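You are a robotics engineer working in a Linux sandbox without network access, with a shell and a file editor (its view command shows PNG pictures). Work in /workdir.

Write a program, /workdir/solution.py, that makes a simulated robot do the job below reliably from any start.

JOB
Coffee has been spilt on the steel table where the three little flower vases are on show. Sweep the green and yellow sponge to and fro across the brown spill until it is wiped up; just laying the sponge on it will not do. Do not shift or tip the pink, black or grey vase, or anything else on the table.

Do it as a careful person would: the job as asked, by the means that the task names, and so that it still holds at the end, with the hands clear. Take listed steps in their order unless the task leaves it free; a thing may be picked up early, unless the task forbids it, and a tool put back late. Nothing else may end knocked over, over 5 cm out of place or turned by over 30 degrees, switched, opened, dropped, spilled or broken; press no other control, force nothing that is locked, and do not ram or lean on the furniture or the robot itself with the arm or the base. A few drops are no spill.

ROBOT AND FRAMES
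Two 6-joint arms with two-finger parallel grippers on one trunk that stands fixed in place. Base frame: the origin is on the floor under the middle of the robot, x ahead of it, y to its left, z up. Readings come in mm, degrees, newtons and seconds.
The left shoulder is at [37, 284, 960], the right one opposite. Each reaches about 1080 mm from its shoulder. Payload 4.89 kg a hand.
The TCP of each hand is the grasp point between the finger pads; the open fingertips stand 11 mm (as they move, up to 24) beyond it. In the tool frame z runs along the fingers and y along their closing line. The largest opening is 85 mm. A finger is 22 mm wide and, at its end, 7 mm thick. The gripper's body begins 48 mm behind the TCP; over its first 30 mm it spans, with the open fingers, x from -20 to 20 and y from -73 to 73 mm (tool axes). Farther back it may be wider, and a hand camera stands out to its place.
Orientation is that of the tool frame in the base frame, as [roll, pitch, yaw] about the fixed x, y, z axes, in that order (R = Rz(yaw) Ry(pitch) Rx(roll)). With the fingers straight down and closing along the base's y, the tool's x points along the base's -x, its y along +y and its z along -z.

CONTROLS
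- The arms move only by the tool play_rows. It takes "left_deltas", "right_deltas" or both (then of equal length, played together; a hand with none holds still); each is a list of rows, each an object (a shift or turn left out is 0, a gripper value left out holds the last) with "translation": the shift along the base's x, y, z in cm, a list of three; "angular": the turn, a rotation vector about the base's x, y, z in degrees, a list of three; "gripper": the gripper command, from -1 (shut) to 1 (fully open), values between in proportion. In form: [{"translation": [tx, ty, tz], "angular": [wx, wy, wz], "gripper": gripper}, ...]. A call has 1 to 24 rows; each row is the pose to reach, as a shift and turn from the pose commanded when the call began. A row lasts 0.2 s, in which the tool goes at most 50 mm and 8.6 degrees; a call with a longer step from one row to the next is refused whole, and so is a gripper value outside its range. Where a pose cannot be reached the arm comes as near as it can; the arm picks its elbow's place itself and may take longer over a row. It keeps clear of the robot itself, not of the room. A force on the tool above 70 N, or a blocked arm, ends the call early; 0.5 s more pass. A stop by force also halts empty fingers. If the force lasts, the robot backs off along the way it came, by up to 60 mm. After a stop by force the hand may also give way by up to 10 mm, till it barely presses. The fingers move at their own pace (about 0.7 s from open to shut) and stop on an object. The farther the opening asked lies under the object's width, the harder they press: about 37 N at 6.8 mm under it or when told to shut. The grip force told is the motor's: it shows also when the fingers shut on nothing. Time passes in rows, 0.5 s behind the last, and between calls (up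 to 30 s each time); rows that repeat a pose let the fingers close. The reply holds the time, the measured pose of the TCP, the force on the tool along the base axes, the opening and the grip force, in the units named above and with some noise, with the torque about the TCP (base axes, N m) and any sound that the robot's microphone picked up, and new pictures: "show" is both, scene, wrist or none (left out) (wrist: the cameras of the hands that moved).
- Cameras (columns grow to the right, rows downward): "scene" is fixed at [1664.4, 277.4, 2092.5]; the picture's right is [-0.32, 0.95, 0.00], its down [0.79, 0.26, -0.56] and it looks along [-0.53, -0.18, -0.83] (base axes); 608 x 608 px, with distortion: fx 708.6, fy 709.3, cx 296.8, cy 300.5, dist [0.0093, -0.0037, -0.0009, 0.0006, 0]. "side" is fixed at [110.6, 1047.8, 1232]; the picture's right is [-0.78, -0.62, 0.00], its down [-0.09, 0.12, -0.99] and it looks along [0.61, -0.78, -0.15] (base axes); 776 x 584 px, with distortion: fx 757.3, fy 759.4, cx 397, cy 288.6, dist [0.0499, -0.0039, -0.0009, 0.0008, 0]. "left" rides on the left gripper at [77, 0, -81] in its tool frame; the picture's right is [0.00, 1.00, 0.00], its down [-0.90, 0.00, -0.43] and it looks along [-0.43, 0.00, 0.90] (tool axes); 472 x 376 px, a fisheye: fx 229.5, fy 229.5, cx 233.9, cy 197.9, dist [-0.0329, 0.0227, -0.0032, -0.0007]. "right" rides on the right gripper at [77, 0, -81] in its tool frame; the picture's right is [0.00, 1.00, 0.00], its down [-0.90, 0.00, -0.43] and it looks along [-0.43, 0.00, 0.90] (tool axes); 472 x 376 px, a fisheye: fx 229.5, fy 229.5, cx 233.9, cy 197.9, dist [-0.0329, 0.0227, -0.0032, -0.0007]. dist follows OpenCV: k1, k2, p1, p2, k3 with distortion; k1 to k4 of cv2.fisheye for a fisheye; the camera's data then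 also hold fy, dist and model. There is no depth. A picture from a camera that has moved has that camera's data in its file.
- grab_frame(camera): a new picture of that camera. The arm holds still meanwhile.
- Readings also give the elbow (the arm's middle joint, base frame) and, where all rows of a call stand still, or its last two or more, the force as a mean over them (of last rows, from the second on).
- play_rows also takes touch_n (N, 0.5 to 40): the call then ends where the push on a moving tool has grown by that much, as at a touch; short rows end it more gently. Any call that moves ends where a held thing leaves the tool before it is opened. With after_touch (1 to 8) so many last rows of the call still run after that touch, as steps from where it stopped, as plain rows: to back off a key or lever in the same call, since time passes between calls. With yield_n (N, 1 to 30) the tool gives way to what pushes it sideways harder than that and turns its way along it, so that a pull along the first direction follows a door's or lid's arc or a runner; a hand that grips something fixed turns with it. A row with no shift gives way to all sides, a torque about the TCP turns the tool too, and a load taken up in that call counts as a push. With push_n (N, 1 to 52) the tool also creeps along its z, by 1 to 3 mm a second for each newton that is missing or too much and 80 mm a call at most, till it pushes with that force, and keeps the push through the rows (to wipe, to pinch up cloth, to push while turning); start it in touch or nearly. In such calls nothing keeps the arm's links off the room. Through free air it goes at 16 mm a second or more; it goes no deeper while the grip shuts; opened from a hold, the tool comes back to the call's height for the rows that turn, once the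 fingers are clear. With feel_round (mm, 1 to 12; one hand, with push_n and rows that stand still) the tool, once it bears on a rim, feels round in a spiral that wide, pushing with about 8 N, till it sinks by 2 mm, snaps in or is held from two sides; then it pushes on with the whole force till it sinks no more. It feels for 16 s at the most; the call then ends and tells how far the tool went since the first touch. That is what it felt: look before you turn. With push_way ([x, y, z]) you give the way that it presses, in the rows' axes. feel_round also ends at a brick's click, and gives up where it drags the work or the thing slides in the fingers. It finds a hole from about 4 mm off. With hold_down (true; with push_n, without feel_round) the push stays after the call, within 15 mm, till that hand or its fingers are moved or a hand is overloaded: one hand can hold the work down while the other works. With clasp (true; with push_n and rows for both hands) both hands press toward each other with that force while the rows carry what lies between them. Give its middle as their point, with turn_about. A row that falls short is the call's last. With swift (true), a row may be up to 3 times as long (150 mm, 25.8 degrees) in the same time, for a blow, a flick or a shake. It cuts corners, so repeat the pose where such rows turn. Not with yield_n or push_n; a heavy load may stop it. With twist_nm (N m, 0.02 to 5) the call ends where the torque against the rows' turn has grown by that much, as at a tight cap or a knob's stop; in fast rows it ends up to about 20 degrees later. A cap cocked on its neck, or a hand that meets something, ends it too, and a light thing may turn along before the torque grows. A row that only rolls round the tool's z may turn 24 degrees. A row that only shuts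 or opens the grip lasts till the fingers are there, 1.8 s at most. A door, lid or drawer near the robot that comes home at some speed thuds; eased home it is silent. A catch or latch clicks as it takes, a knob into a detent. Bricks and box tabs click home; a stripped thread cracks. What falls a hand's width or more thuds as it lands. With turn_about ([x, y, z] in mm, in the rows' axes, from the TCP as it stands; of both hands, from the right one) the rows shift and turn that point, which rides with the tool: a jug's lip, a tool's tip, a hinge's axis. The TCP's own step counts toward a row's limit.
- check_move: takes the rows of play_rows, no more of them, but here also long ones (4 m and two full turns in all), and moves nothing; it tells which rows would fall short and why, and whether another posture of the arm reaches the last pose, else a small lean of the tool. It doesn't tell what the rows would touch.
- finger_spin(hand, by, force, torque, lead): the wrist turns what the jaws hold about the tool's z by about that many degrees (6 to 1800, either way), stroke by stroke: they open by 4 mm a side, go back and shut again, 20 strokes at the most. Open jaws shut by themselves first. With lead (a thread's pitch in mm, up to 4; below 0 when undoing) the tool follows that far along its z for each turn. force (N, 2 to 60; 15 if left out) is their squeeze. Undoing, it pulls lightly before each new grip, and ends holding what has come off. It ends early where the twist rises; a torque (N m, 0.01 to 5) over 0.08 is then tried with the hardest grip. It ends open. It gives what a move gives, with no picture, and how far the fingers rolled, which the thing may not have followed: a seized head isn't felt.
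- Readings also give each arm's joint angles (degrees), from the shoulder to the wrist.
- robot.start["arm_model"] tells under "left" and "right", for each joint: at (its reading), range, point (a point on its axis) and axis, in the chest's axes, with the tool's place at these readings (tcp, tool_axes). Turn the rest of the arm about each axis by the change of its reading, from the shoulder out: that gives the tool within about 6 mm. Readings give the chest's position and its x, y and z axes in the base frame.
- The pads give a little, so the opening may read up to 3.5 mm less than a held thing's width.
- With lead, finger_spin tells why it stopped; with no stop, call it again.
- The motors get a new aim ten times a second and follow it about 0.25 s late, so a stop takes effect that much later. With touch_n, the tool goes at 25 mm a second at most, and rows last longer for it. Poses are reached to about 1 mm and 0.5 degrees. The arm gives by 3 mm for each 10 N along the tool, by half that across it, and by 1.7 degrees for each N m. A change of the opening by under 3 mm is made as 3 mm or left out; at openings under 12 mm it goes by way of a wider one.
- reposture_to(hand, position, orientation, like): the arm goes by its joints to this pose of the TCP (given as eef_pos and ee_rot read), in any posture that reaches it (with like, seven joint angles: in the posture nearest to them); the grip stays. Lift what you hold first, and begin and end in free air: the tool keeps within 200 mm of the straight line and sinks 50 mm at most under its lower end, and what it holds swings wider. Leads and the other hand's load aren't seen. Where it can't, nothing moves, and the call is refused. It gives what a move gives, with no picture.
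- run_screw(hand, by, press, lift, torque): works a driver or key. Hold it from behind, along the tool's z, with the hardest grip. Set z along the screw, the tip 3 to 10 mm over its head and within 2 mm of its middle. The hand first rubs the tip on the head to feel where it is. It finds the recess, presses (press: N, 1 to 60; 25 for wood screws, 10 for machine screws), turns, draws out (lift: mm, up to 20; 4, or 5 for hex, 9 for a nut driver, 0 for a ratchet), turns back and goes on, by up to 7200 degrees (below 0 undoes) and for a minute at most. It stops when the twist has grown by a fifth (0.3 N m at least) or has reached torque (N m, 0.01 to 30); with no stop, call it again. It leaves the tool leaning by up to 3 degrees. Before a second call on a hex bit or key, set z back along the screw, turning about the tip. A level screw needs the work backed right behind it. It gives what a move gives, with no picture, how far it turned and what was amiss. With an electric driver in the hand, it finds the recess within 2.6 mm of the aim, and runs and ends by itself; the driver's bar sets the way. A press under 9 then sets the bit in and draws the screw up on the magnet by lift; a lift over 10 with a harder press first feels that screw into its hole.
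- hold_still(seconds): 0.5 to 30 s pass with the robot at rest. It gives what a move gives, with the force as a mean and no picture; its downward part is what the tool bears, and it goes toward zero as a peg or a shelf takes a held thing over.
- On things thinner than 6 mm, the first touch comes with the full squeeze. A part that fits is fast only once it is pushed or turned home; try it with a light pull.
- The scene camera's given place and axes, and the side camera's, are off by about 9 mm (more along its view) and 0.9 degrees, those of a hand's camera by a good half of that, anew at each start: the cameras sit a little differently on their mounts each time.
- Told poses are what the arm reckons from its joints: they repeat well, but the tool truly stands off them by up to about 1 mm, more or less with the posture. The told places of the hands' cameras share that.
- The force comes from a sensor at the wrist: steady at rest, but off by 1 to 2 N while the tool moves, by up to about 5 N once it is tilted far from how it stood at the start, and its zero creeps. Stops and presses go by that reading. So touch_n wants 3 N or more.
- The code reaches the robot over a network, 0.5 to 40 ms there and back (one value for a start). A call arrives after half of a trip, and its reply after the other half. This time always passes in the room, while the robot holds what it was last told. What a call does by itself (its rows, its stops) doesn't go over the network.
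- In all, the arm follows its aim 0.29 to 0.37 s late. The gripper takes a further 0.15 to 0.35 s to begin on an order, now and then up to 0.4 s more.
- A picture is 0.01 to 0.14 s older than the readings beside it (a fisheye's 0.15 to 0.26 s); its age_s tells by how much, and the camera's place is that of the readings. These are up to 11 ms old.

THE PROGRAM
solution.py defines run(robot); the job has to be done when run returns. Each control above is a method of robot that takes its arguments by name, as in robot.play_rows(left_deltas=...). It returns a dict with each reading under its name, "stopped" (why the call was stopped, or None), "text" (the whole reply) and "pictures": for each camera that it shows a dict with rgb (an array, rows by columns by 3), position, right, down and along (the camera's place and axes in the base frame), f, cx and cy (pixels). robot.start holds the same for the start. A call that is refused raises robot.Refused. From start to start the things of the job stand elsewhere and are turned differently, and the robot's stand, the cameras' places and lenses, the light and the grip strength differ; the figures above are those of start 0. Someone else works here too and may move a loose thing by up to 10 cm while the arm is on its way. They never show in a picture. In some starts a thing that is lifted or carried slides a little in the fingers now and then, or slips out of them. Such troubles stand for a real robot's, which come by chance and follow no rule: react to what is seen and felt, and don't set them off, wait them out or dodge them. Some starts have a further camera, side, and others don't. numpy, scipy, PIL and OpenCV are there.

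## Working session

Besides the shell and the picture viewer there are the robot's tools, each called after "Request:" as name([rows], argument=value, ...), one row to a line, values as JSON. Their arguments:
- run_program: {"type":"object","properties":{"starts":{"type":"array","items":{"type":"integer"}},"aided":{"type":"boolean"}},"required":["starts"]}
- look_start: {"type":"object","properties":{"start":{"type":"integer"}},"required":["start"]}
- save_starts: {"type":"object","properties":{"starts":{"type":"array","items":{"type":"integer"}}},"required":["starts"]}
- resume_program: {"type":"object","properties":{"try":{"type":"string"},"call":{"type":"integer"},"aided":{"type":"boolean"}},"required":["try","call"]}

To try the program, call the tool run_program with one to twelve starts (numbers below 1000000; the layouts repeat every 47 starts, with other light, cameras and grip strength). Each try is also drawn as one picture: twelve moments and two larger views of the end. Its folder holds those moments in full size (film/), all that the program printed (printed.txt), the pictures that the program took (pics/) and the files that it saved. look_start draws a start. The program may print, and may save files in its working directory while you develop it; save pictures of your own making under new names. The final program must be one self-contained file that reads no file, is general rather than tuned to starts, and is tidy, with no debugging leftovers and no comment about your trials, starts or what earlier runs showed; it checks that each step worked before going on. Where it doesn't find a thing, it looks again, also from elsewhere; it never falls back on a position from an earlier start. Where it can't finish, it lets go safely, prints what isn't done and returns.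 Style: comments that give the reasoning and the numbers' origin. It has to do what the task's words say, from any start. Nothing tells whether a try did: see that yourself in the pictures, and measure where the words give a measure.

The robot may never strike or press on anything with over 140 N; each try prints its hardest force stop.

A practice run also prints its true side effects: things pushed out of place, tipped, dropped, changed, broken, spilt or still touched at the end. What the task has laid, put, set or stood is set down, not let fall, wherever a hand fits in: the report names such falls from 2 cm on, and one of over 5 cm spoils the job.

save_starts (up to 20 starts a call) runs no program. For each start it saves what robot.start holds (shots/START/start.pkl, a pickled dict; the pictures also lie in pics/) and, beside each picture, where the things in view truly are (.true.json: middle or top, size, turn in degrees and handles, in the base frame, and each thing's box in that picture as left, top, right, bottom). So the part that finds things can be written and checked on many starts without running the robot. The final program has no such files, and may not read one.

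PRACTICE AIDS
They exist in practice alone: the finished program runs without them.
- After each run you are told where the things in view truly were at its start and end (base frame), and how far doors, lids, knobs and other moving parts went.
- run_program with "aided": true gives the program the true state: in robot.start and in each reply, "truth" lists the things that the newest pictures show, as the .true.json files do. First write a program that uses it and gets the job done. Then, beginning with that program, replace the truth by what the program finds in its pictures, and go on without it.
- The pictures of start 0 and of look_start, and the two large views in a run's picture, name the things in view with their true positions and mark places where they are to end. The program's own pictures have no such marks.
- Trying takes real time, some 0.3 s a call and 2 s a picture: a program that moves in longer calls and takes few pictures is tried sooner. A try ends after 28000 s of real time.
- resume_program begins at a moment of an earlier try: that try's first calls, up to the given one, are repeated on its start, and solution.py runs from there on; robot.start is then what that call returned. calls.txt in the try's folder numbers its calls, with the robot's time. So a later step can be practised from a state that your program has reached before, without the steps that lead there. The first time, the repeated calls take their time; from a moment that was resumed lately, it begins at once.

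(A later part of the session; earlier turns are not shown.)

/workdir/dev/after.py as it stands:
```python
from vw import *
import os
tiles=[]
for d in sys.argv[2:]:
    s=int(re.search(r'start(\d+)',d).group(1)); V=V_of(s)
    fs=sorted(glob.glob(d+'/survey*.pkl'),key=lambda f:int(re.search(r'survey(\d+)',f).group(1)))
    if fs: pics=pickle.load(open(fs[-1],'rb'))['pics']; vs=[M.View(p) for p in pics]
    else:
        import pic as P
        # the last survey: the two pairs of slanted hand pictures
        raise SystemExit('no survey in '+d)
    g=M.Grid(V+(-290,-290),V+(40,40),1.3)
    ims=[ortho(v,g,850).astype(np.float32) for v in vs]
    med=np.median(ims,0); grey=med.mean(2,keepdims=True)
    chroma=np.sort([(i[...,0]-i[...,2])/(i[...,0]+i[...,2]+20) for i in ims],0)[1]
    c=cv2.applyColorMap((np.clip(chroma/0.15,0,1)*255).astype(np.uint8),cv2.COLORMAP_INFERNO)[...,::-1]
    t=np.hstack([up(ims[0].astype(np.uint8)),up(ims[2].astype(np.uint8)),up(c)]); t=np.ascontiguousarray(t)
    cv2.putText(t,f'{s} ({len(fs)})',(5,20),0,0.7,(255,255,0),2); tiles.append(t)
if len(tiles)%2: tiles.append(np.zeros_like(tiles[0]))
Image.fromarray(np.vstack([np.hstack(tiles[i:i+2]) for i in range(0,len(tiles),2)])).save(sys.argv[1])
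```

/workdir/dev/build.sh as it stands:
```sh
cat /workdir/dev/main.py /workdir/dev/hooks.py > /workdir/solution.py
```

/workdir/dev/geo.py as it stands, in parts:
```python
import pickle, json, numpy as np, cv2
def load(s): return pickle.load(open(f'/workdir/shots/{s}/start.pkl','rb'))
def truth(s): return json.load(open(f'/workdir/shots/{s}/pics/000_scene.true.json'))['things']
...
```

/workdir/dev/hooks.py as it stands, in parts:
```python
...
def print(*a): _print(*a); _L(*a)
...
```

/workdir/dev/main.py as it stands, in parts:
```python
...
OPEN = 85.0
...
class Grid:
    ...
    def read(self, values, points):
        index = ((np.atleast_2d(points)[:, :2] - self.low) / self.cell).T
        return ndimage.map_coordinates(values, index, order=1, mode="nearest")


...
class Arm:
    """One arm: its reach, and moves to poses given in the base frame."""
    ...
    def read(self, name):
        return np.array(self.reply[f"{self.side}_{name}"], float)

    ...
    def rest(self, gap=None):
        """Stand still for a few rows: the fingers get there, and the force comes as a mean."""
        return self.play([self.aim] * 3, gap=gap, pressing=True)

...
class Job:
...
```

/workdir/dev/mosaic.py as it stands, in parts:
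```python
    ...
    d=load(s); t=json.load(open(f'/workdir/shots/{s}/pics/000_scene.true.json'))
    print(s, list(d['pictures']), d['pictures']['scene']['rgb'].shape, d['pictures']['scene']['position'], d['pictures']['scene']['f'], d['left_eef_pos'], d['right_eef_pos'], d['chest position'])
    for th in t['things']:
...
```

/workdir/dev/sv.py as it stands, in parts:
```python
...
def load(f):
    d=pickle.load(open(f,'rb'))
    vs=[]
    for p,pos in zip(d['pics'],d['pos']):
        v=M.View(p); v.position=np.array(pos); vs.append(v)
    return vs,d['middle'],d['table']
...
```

View /tmp/b.png

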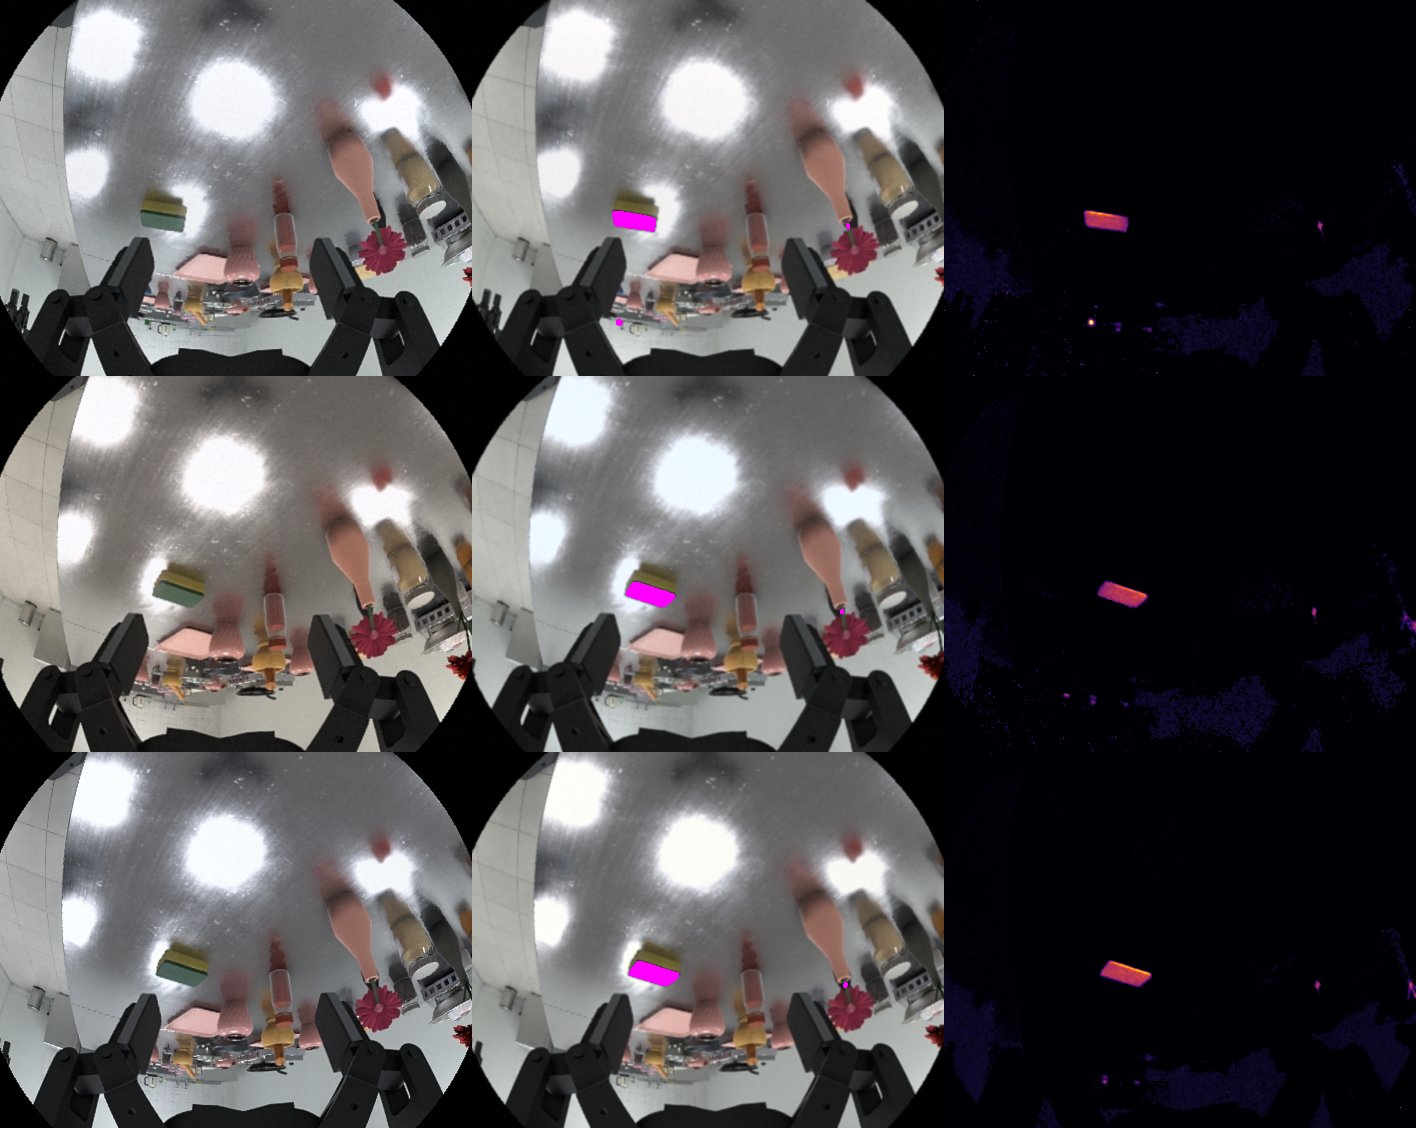

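```bash
cd /workdir/dev; cat > faults.py <<'E'


# ---------------- injected faults (development only) ----------------
_KEYS=__KEYS__
_MODES=__MODES__
_run=run
def run(robot):
    here=np.array(robot.start['left_eef_pos']+robot.start['right_eef_pos'])
    lay=min(_KEYS,key=lambda k:np.linalg.norm(np.array(_KEYS[k])-here)); mode=_MODES.get(lay,{})
    print('FAULTS',lay,mode)
    cnt={'take':0,'carry':0,'lane':0,'wipe':0}
    loc=Job.locate_sponge
    def locate(self,arm=None):
        loc(self,arm); cnt['take']+=1
        if cnt['take'] in mode.get('moved',{}):
            self.place=self.place+mode['moved'][cnt['take']]; print('  !! belief shifted')
    Job.locate_sponge=locate
    mv=Arm.move
    def move(self,*t,**o):
        who=_sys._getframe(1).f_code.co_name; kind=None
        if who=='carry' and o.get('step')==24: kind='carry'
        if who=='wipe' and o.get('pressing'): kind='lane'
        if kind:
            cnt[kind]+=1
            if cnt[kind] in mode.get(kind,{}):
                n=max(1,int(len(t)*mode[kind][cnt[kind]])); mv(self,*t[:n],**o); self.rest(gap=OPEN); print('  !! let go in',kind)
                return 'injected slip'
        return mv(self,*t,**o)
    Arm.move=move
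    wp=Job.wipe
    def wipe(self,lanes):
        cnt['wipe']+=1
        if cnt['wipe'] in mode.get('part',{}): lanes=lanes[mode['part'][cnt['wipe']]]; print('  !! only',len(lanes),'lanes')
        return wp(self,lanes)
    Job.wipe=wipe
    _run(robot)
E
cat > buildf.py <<'E'
import pickle,sys
keys={}
for s in range(47):
    d=pickle.load(open(f'/workdir/shots/{s}/start.pkl','rb')); keys[s]=list(d['left_eef_pos'])+list(d['right_eef_pos'])
modes=open('/workdir/dev/modes.txt').read().strip()
src=open('/workdir/dev/main.py').read()+open('/workdir/dev/hooks.py').read()+open('/workdir/dev/faults.py').read().replace('__KEYS__',repr(keys)).replace('__MODES__',modes)
open('/workdir/solution.py','w').write(src)
E
cat > modes.txt <<'E'
{9:{'moved':{1:(60,-80,25)}},
 15:{'lane':{5:0.3}},
 45:{'carry':{1:0.5}},
 46:{'part':{1:slice(0,2)}},
 44:{'lane':{2:0.4},'carry':{2:0.9}},
 30:{'lane':{6:0.5}},
 32:{'carry':{2:0.3},'moved':{1:(-70,70,-20)}},
 42:{'part':{1:slice(0,1),2:slice(0,2)}},
}
E
python buildf.py; python -c "import ast;ast.parse(open('/workdir/solution.py').read())"
```

```text
(no output)
```

Request:
run_program(starts=[9,15,45,46,44,30,32,42])

```text
start 9: the program ran to its end; ended at 194 s after 105 calls; force stops 0; side effects: none; picture: runs/014_start9/film.png
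truly, at the start (base frame, mm): sponge middle [772.0, 77.0, 866.0]; bud vase middle [1033.0, 150.0, 917.0], turned 0.0 degrees; bud vase middle [1277.0, 70.0, 892.0], turned 0.0 degrees; bud vase middle [1296.0, 280.0, 925.0], turned 0.0 degrees; saucepan lid middle [900.0, 467.0, 965.0], turned 90.0 degrees; saucepan middle [900.0, 550.0, 899.0], turned 90.0 degrees
truly, at the end (base frame, mm): sponge middle [770.0, 78.0, 866.0]; bud vase middle [1033.0, 150.0, 917.0], turned 0.0 degrees; bud vase middle [1277.0, 70.0, 892.0], turned 0.0 degrees; bud vase middle [1296.0, 280.0, 925.0], turned 0.0 degrees; saucepan lid middle [900.0, 467.0, 965.0], turned 90.0 degrees; saucepan middle [900.0, 550.0, 899.0], turned 90.0 degrees
FAULTS 9 {'moved': {1: (60, -80, 25)}}
coffee seen: 15419 mm2
  !! belief shifted
taking the sponge anew: the sponge has moved
coffee seen: 0 mm2
the coffee is wiped up
left hand moves the sponge from [769. 152. 189.] to [765.  77. 175.]
the sponge lies in its place
the hands are clear

start 15: the program ran to its end; ended at 239 s after 126 calls; force stops 0; side effects: none; picture: runs/014_start15/film.png
truly, at the start (base frame, mm): sponge middle [723.0, -8.0, 866.0]; bud vase middle [1083.0, 150.0, 917.0], turned 0.0 degrees; bud vase middle [1327.0, 70.0, 892.0], turned 0.0 degrees; bud vase middle [1346.0, 280.0, 925.0], turned 0.0 degrees; saucepan lid middle [950.0, 467.0, 965.0], turned 90.0 degrees; saucepan middle [950.0, 550.0, 899.0], turned 90.0 degrees
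truly, at the end (base frame, mm): sponge middle [722.0, -5.0, 866.0]; bud vase middle [1083.0, 150.0, 917.0], turned 0.0 degrees; bud vase middle [1327.0, 70.0, 892.0], turned 0.0 degrees; bud vase middle [1346.0, 280.0, 925.0], turned 0.0 degrees
FAULTS 15 {'lane': {5: 0.3}}
coffee seen: 13916 mm2
  !! let go in lane
taking the sponge anew: injected slip
coffee seen: 0 mm2
the coffee is wiped up
right hand moves the sponge from [ 931. -151.  146.] to [719.  -4. 164.]
the sponge lies in its place
the hands are clear

start 45: the program ran to its end; ended at 205 s after 116 calls; force stops 0; side effects: none; picture: runs/014_start45/film.png
truly, at the start (base frame, mm): sponge middle [768.0, 86.0, 866.0]; bud vase middle [1083.0, 250.0, 917.0], turned 0.0 degrees; bud vase middle [1327.0, 170.0, 892.0], turned 0.0 degrees; bud vase middle [1346.0, 380.0, 925.0], turned 0.0 degrees
truly, at the end (base frame, mm): sponge middle [764.0, 88.0, 866.0]; bud vase middle [1083.0, 250.0, 917.0], turned 0.0 degrees; bud vase middle [1327.0, 170.0, 892.0], turned 0.0 degrees; bud vase middle [1346.0, 380.0, 925.0], turned 0.0 degrees
FAULTS 45 {'carry': {1: 0.5}}
coffee seen: 14038 mm2
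  !! let go in carry
taking the sponge anew: injected slip
coffee seen: 0 mm2
the coffee is wiped up
left hand moves the sponge from [764. 101. 155.] to [758.  94. 137.]
the sponge lies in its place
the hands are clear

start 46: the program ran to its end; ended at 255 s after 139 calls; force stops 0; side effects: none; picture: runs/014_start46/film.png
truly, at the start (base frame, mm): sponge middle [926.0, -354.0, 866.0]; bud vase middle [1133.0, 200.0, 917.0], turned 0.0 degrees; bud vase middle [1377.0, 120.0, 892.0], turned 0.0 degrees; bud vase middle [1396.0, 330.0, 925.0], turned 0.0 degrees
truly, at the end (base frame, mm): sponge middle [925.0, -351.0, 866.0]; bud vase middle [1133.0, 200.0, 917.0], turned 0.0 degrees; bud vase middle [1377.0, 120.0, 892.0], turned 0.0 degrees; bud vase middle [1396.0, 330.0, 925.0], turned 0.0 degrees
FAULTS 46 {'part': {1: slice(0, 2, None)}}
coffee seen: 13185 mm2
right hand moves the sponge from [ 925. -353.   51.] to [ 925. -190.  -35.]
  !! only 2 lanes
coffee seen: 5861 mm2
coffee seen: 0 mm2
the coffee is wiped up
right hand moves the sponge from [ 921. -192.  -35.] to [ 924. -352.   51.]
the sponge lies in its place
the hands are clear

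start 44: the program ran to its end; ended at 301 s after 165 calls; force stops 0; side effects: none; picture: runs/014_start44/film.png
truly, at the start (base frame, mm): sponge middle [834.0, -274.0, 866.0]; bud vase middle [1083.0, 250.0, 917.0], turned 0.0 degrees; bud vase middle [1327.0, 170.0, 892.0], turned 0.0 degrees; bud vase middle [1346.0, 380.0, 925.0], turned 0.0 degrees
truly, at the end (base frame, mm): sponge middle [833.0, -272.0, 866.0]; bud vase middle [1083.0, 250.0, 917.0], turned 0.0 degrees; bud vase middle [1327.0, 170.0, 892.0], turned 0.0 degrees; bud vase middle [1346.0, 380.0, 925.0], turned 0.0 degrees
FAULTS 44 {'lane': {2: 0.4}, 'carry': {2: 0.9}}
coffee seen: 14987 mm2
right hand moves the sponge from [ 824. -275.   48.] to [ 824. -202.   -9.]
  !! let go in carry
taking the sponge anew: injected slip
  !! let go in lane
taking the sponge anew: injected slip
coffee seen: 0 mm2
the coffee is wiped up
left hand moves the sponge from [893. 280. -10.] to [ 844. -140.   34.]
right hand moves the sponge from [ 837. -143.   35.] to [ 827. -280.   48.]
the sponge lies in its place
the hands are clear

start 30: the program ran to its end; ended at 246 s after 125 calls; force stops 0; side effects: none; picture: runs/014_start30/film.png
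truly, at the start (base frame, mm): sponge middle [836.0, -60.0, 866.0]; bud vase middle [1133.0, 200.0, 917.0], turned 0.0 degrees; bud vase middle [1377.0, 120.0, 892.0], turned 0.0 degrees; bud vase middle [1396.0, 330.0, 925.0], turned 0.0 degrees
truly, at the end (base frame, mm): sponge middle [833.0, -57.0, 866.0]; bud vase middle [1133.0, 200.0, 917.0], turned 0.0 degrees; bud vase middle [1377.0, 120.0, 892.0], turned 0.0 degrees; bud vase middle [1396.0, 330.0, 925.0], turned 0.0 degrees
FAULTS 30 {'lane': {6: 0.5}}
coffee seen: 13412 mm2
  !! let go in lane
taking the sponge anew: injected slip
coffee seen: 0 mm2
the coffee is wiped up
left hand moves the sponge from [986. 246. 169.] to [834. -67.  99.]
the sponge lies in its place
the hands are clear

start 32: the program ran to its end; ended at 277 s after 144 calls; force stops 0; side effects: none; picture: runs/014_start32/film.png
truly, at the start (base frame, mm): sponge middle [760.0, 29.0, 866.0]; bud vase middle [1133.0, 200.0, 917.0], turned 0.0 degrees; bud vase middle [1377.0, 120.0, 892.0], turned 0.0 degrees; bud vase middle [1396.0, 330.0, 925.0], turned 0.0 degrees
truly, at the end (base frame, mm): sponge middle [756.0, 30.0, 866.0]; bud vase middle [1133.0, 200.0, 917.0], turned 0.0 degrees; bud vase middle [1377.0, 120.0, 892.0], turned 0.0 degrees; bud vase middle [1396.0, 330.0, 925.0], turned 0.0 degrees
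FAULTS 32 {'carry': {2: 0.3}, 'moved': {1: (-70, 70, -20)}}
coffee seen: 13894 mm2
  !! belief shifted
taking the sponge anew: the sponge has moved
  !! let go in carry
taking the sponge anew: injected slip
coffee seen: 0 mm2
the coffee is wiped up
left hand moves the sponge from [818.  50. 155.] to [755.  31. 173.]
the sponge lies in its place
the hands are clear

start 42: the program ran to its end; ended at 278 s after 166 calls; force stops 0; side effects: none; picture: runs/014_start42/film.png
truly, at the start (base frame, mm): sponge middle [983.0, -297.0, 866.0]; bud vase middle [1133.0, 200.0, 917.0], turned 0.0 degrees; bud vase middle [1377.0, 120.0, 892.0], turned 0.0 degrees; bud vase middle [1396.0, 330.0, 925.0], turned 0.0 degrees
truly, at the end (base frame, mm): sponge middle [982.0, -302.0, 866.0]; bud vase middle [1133.0, 200.0, 917.0], turned 0.0 degrees; bud vase middle [1377.0, 120.0, 892.0], turned 0.0 degrees; bud vase middle [1396.0, 330.0, 925.0], turned 0.0 degrees
FAULTS 42 {'part': {1: slice(0, 1, None), 2: slice(0, 2, None)}}
coffee seen: 14148 mm2
right hand moves the sponge from [ 982. -303.   31.] to [ 936. -163.  -34.]
  !! only 1 lanes
coffee seen: 9608 mm2
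  !! only 2 lanes
coffee seen: 596 mm2
coffee seen: 0 mm2
the coffee is wiped up
right hand moves the sponge from [ 942. -182.  -33.] to [ 982. -302.   31.]
the sponge lies in its place
the hands are clear
```

```bash
cd /workdir/dev; python after.py /tmp/a.png ../runs/014_*
```

```text
(no output)
```

View /tmp/a.png

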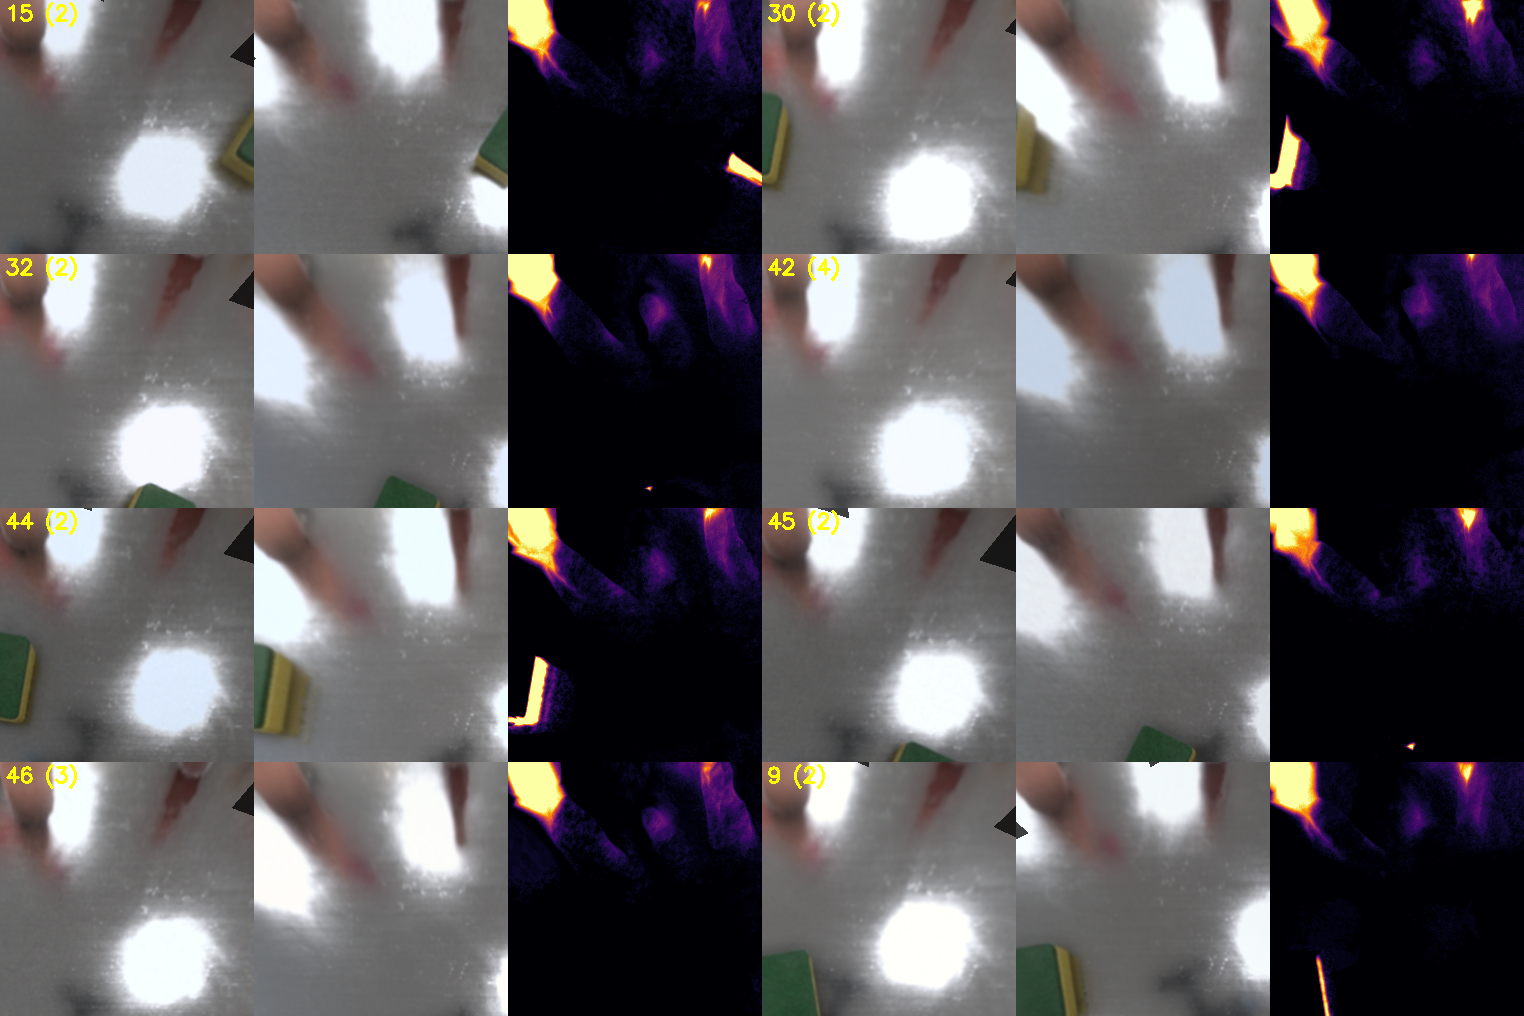

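View /workdir/runs/014_start44/film.png

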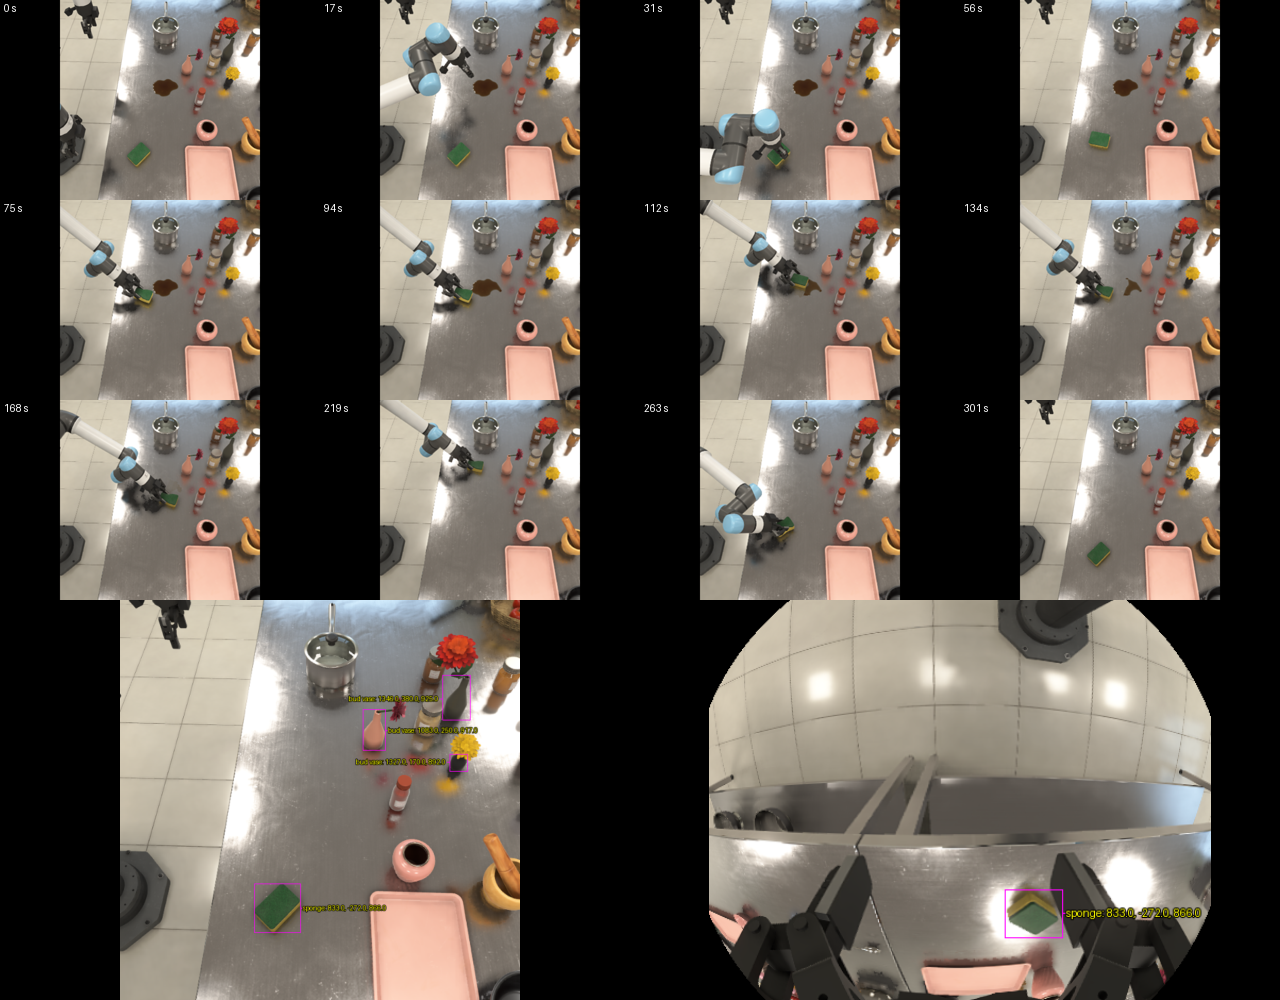

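```bash
cd /workdir/dev; cat vw.py | head -40; python - <<'E'
import json,glob,numpy as np
rows=[]
for s in range(47):
    T={}
    for f in glob.glob(f'/workdir/shots/{s}/pics/*.true.json'):
        for th in json.load(open(f))['things']:
            T.setdefault(th['name'],[]).append(th)
    v=min((t['centre'] for t in T['bud vase']),key=lambda c:c[0]); sp=T['sponge'][0]['centre']
    rows.append((s,sp[0]-v[0],sp[1]-v[1],v[0],v[1]))
    if s==9: print({k:T[k][0] for k in T})
rows.sort(key=lambda r:-r[2]); print(rows[:8]); print(rows[-5:])
E
```

```text
import sys,pickle,glob,json,numpy as np,cv2,re
sys.path.insert(0,'/workdir/dev')
import main as M
from sv import ortho,up
from PIL import Image
def V_of(s):
    th=json.load(open(f'/workdir/shots/{s%47}/pics/000_scene.true.json'))['things']
    vs=[t for t in th if 'vase' in json.dumps(t)]
    c=[np.array(t['centre']) for t in vs]
    return min(c,key=lambda p:p[0])[:2]
def data():
    out={}
    for f in sorted(glob.glob('/workdir/runs/*/views.pkl')):
        s=int(re.search(r'start(\d+)',f).group(1)); out[s]=f
    return out
def get(s):
    d=pickle.load(open(data()[s],'rb')); return [M.View(p) for p in d['pics']],d['middle']
if __name__=='__main__':
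    rows=[]
    for s in map(int,sys.argv[2:]):
        vs,mid=get(s); V=V_of(s)
        g=M.Grid(V+(-330,-330),V+(120,120),1.5)
        t=[]
        for v in vs:
            im=ortho(v,g,850); b,_=M.coffee_in(v,g.at_height(850))
            cs,_=cv2.findContours(b.astype(np.uint8),cv2.RETR_LIST,cv2.CHAIN_APPROX_NONE)
            cv2.drawContours(im,cs,-1,(0,255,0),1); cv2.circle(im,(220,220),21,(0,255,255),1)
            t.append(up(im))
        cv2.putText(t[0],str(s),(5,20),0,0.7,(255,255,0),2)
        rows.append(np.hstack(t))
    Image.fromarray(np.vstack(rows)).save(sys.argv[1])
{'sponge': {'name': 'sponge', 'centre': [772.0, 77.0, 866.0], 'corners': [[731.0, 112.0, 867.0], [724.0, 52.0, 853.0], [814.0, 43.0, 853.0], [820.0, 102.0, 853.0]], 'top_z': 882.0, 'box': [424, 333, 492, 368]}, 'bud vase': {'name': 'bud vase', 'centre': [1033.0, 150.0, 917.0], 'size': [62.0, 62.0, 135.0], 'yaw': 0.0, 'tilt': 0, 'foot_top_z': [850.0, 985.0], 'box': [304, 302, 352, 413]}, 'saucepan lid': {'name': 'saucepan lid', 'centre': [900.0, 467.0, 965.0], 'size': [180.0, 180.0, 58.0], 'yaw': 90.0, 'tilt': 0, 'foot_top_z': [936.0, 995.0], 'handles': [[900.0, 467.0, 988.0]], 'box': [499, 342, 701, 441]}, 'saucepan': {'name': 'saucepan', 'centre': [900.0, 550.0, 899.0], 'size': [344.0, 178.0, 97.0], 'yaw': 90.0, 'tilt': 0, 'foot_top_z': [850.0, 947.0], 'handles': [[900.0, 659.0, 935.0]], 'box': [499, 377, 800, 541]}}
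[(9, -261.0, -73.0, 1033.0, 150.0), (27, -274.0, -91.0, 1033.0, 200.0), (24, -260.0, -94.0, 1033.0, 250.0), (11, -281.0, -103.0, 1083.0, 200.0), (8, -284.0, -131.0, 1083.0, 250.0), (15, -360.0, -158.0, 1083.0, 150.0), (45, -315.0, -164.0, 1083.0, 250.0), (32, -373.0, -171.0, 1133.0, 200.0)]
[(16, -329.0, -547.0, 1133.0, 250.0), (19, -184.0, -551.0, 1083.0, 150.0), (38, -242.0, -552.0, 1083.0, 250.0), (46, -207.0, -554.0, 1133.0, 200.0), (37, -238.0, -558.0, 1133.0, 250.0)]
```

```bash
cd /workdir/dev; python -m pyflakes main.py 2>&1 | head; awk 'length>100{print FILENAME": "FNR": "length}' main.py; wc -l main.py; python - <<'E'
import ast,re
src=open('main.py').read(); t=ast.parse(src)
names=set()
for n in ast.walk(t):
    if isinstance(n,(ast.FunctionDef,ast.ClassDef)): names.add(n.name)
    if isinstance(n,ast.Name) and isinstance(n.ctx,ast.Store): names.add(n.id)
    if isinstance(n,ast.Attribute) and isinstance(n.ctx,ast.Store): names.add(n.attr)
    if isinstance(n,ast.alias): names.add((n.asname or n.name).split('.')[0])
for k in sorted(names):
    if len(re.findall(r'\b'+k+r'\b',src))<2: print('once:',k)
E
grep -n -i -E "trial|start[s ]|earlier|run[s ]|tried|debug|test" main.py | grep "#\|\"\"\"" | head -20
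```

```text
python3.13: No module named pyflakes
main.py: 860: 101
main.py: 876: 105
main.py: 917: 102
943 main.py
205:        """Whether rays (camera axes) meet the open gripper, tested in the fingers' near face."""
```

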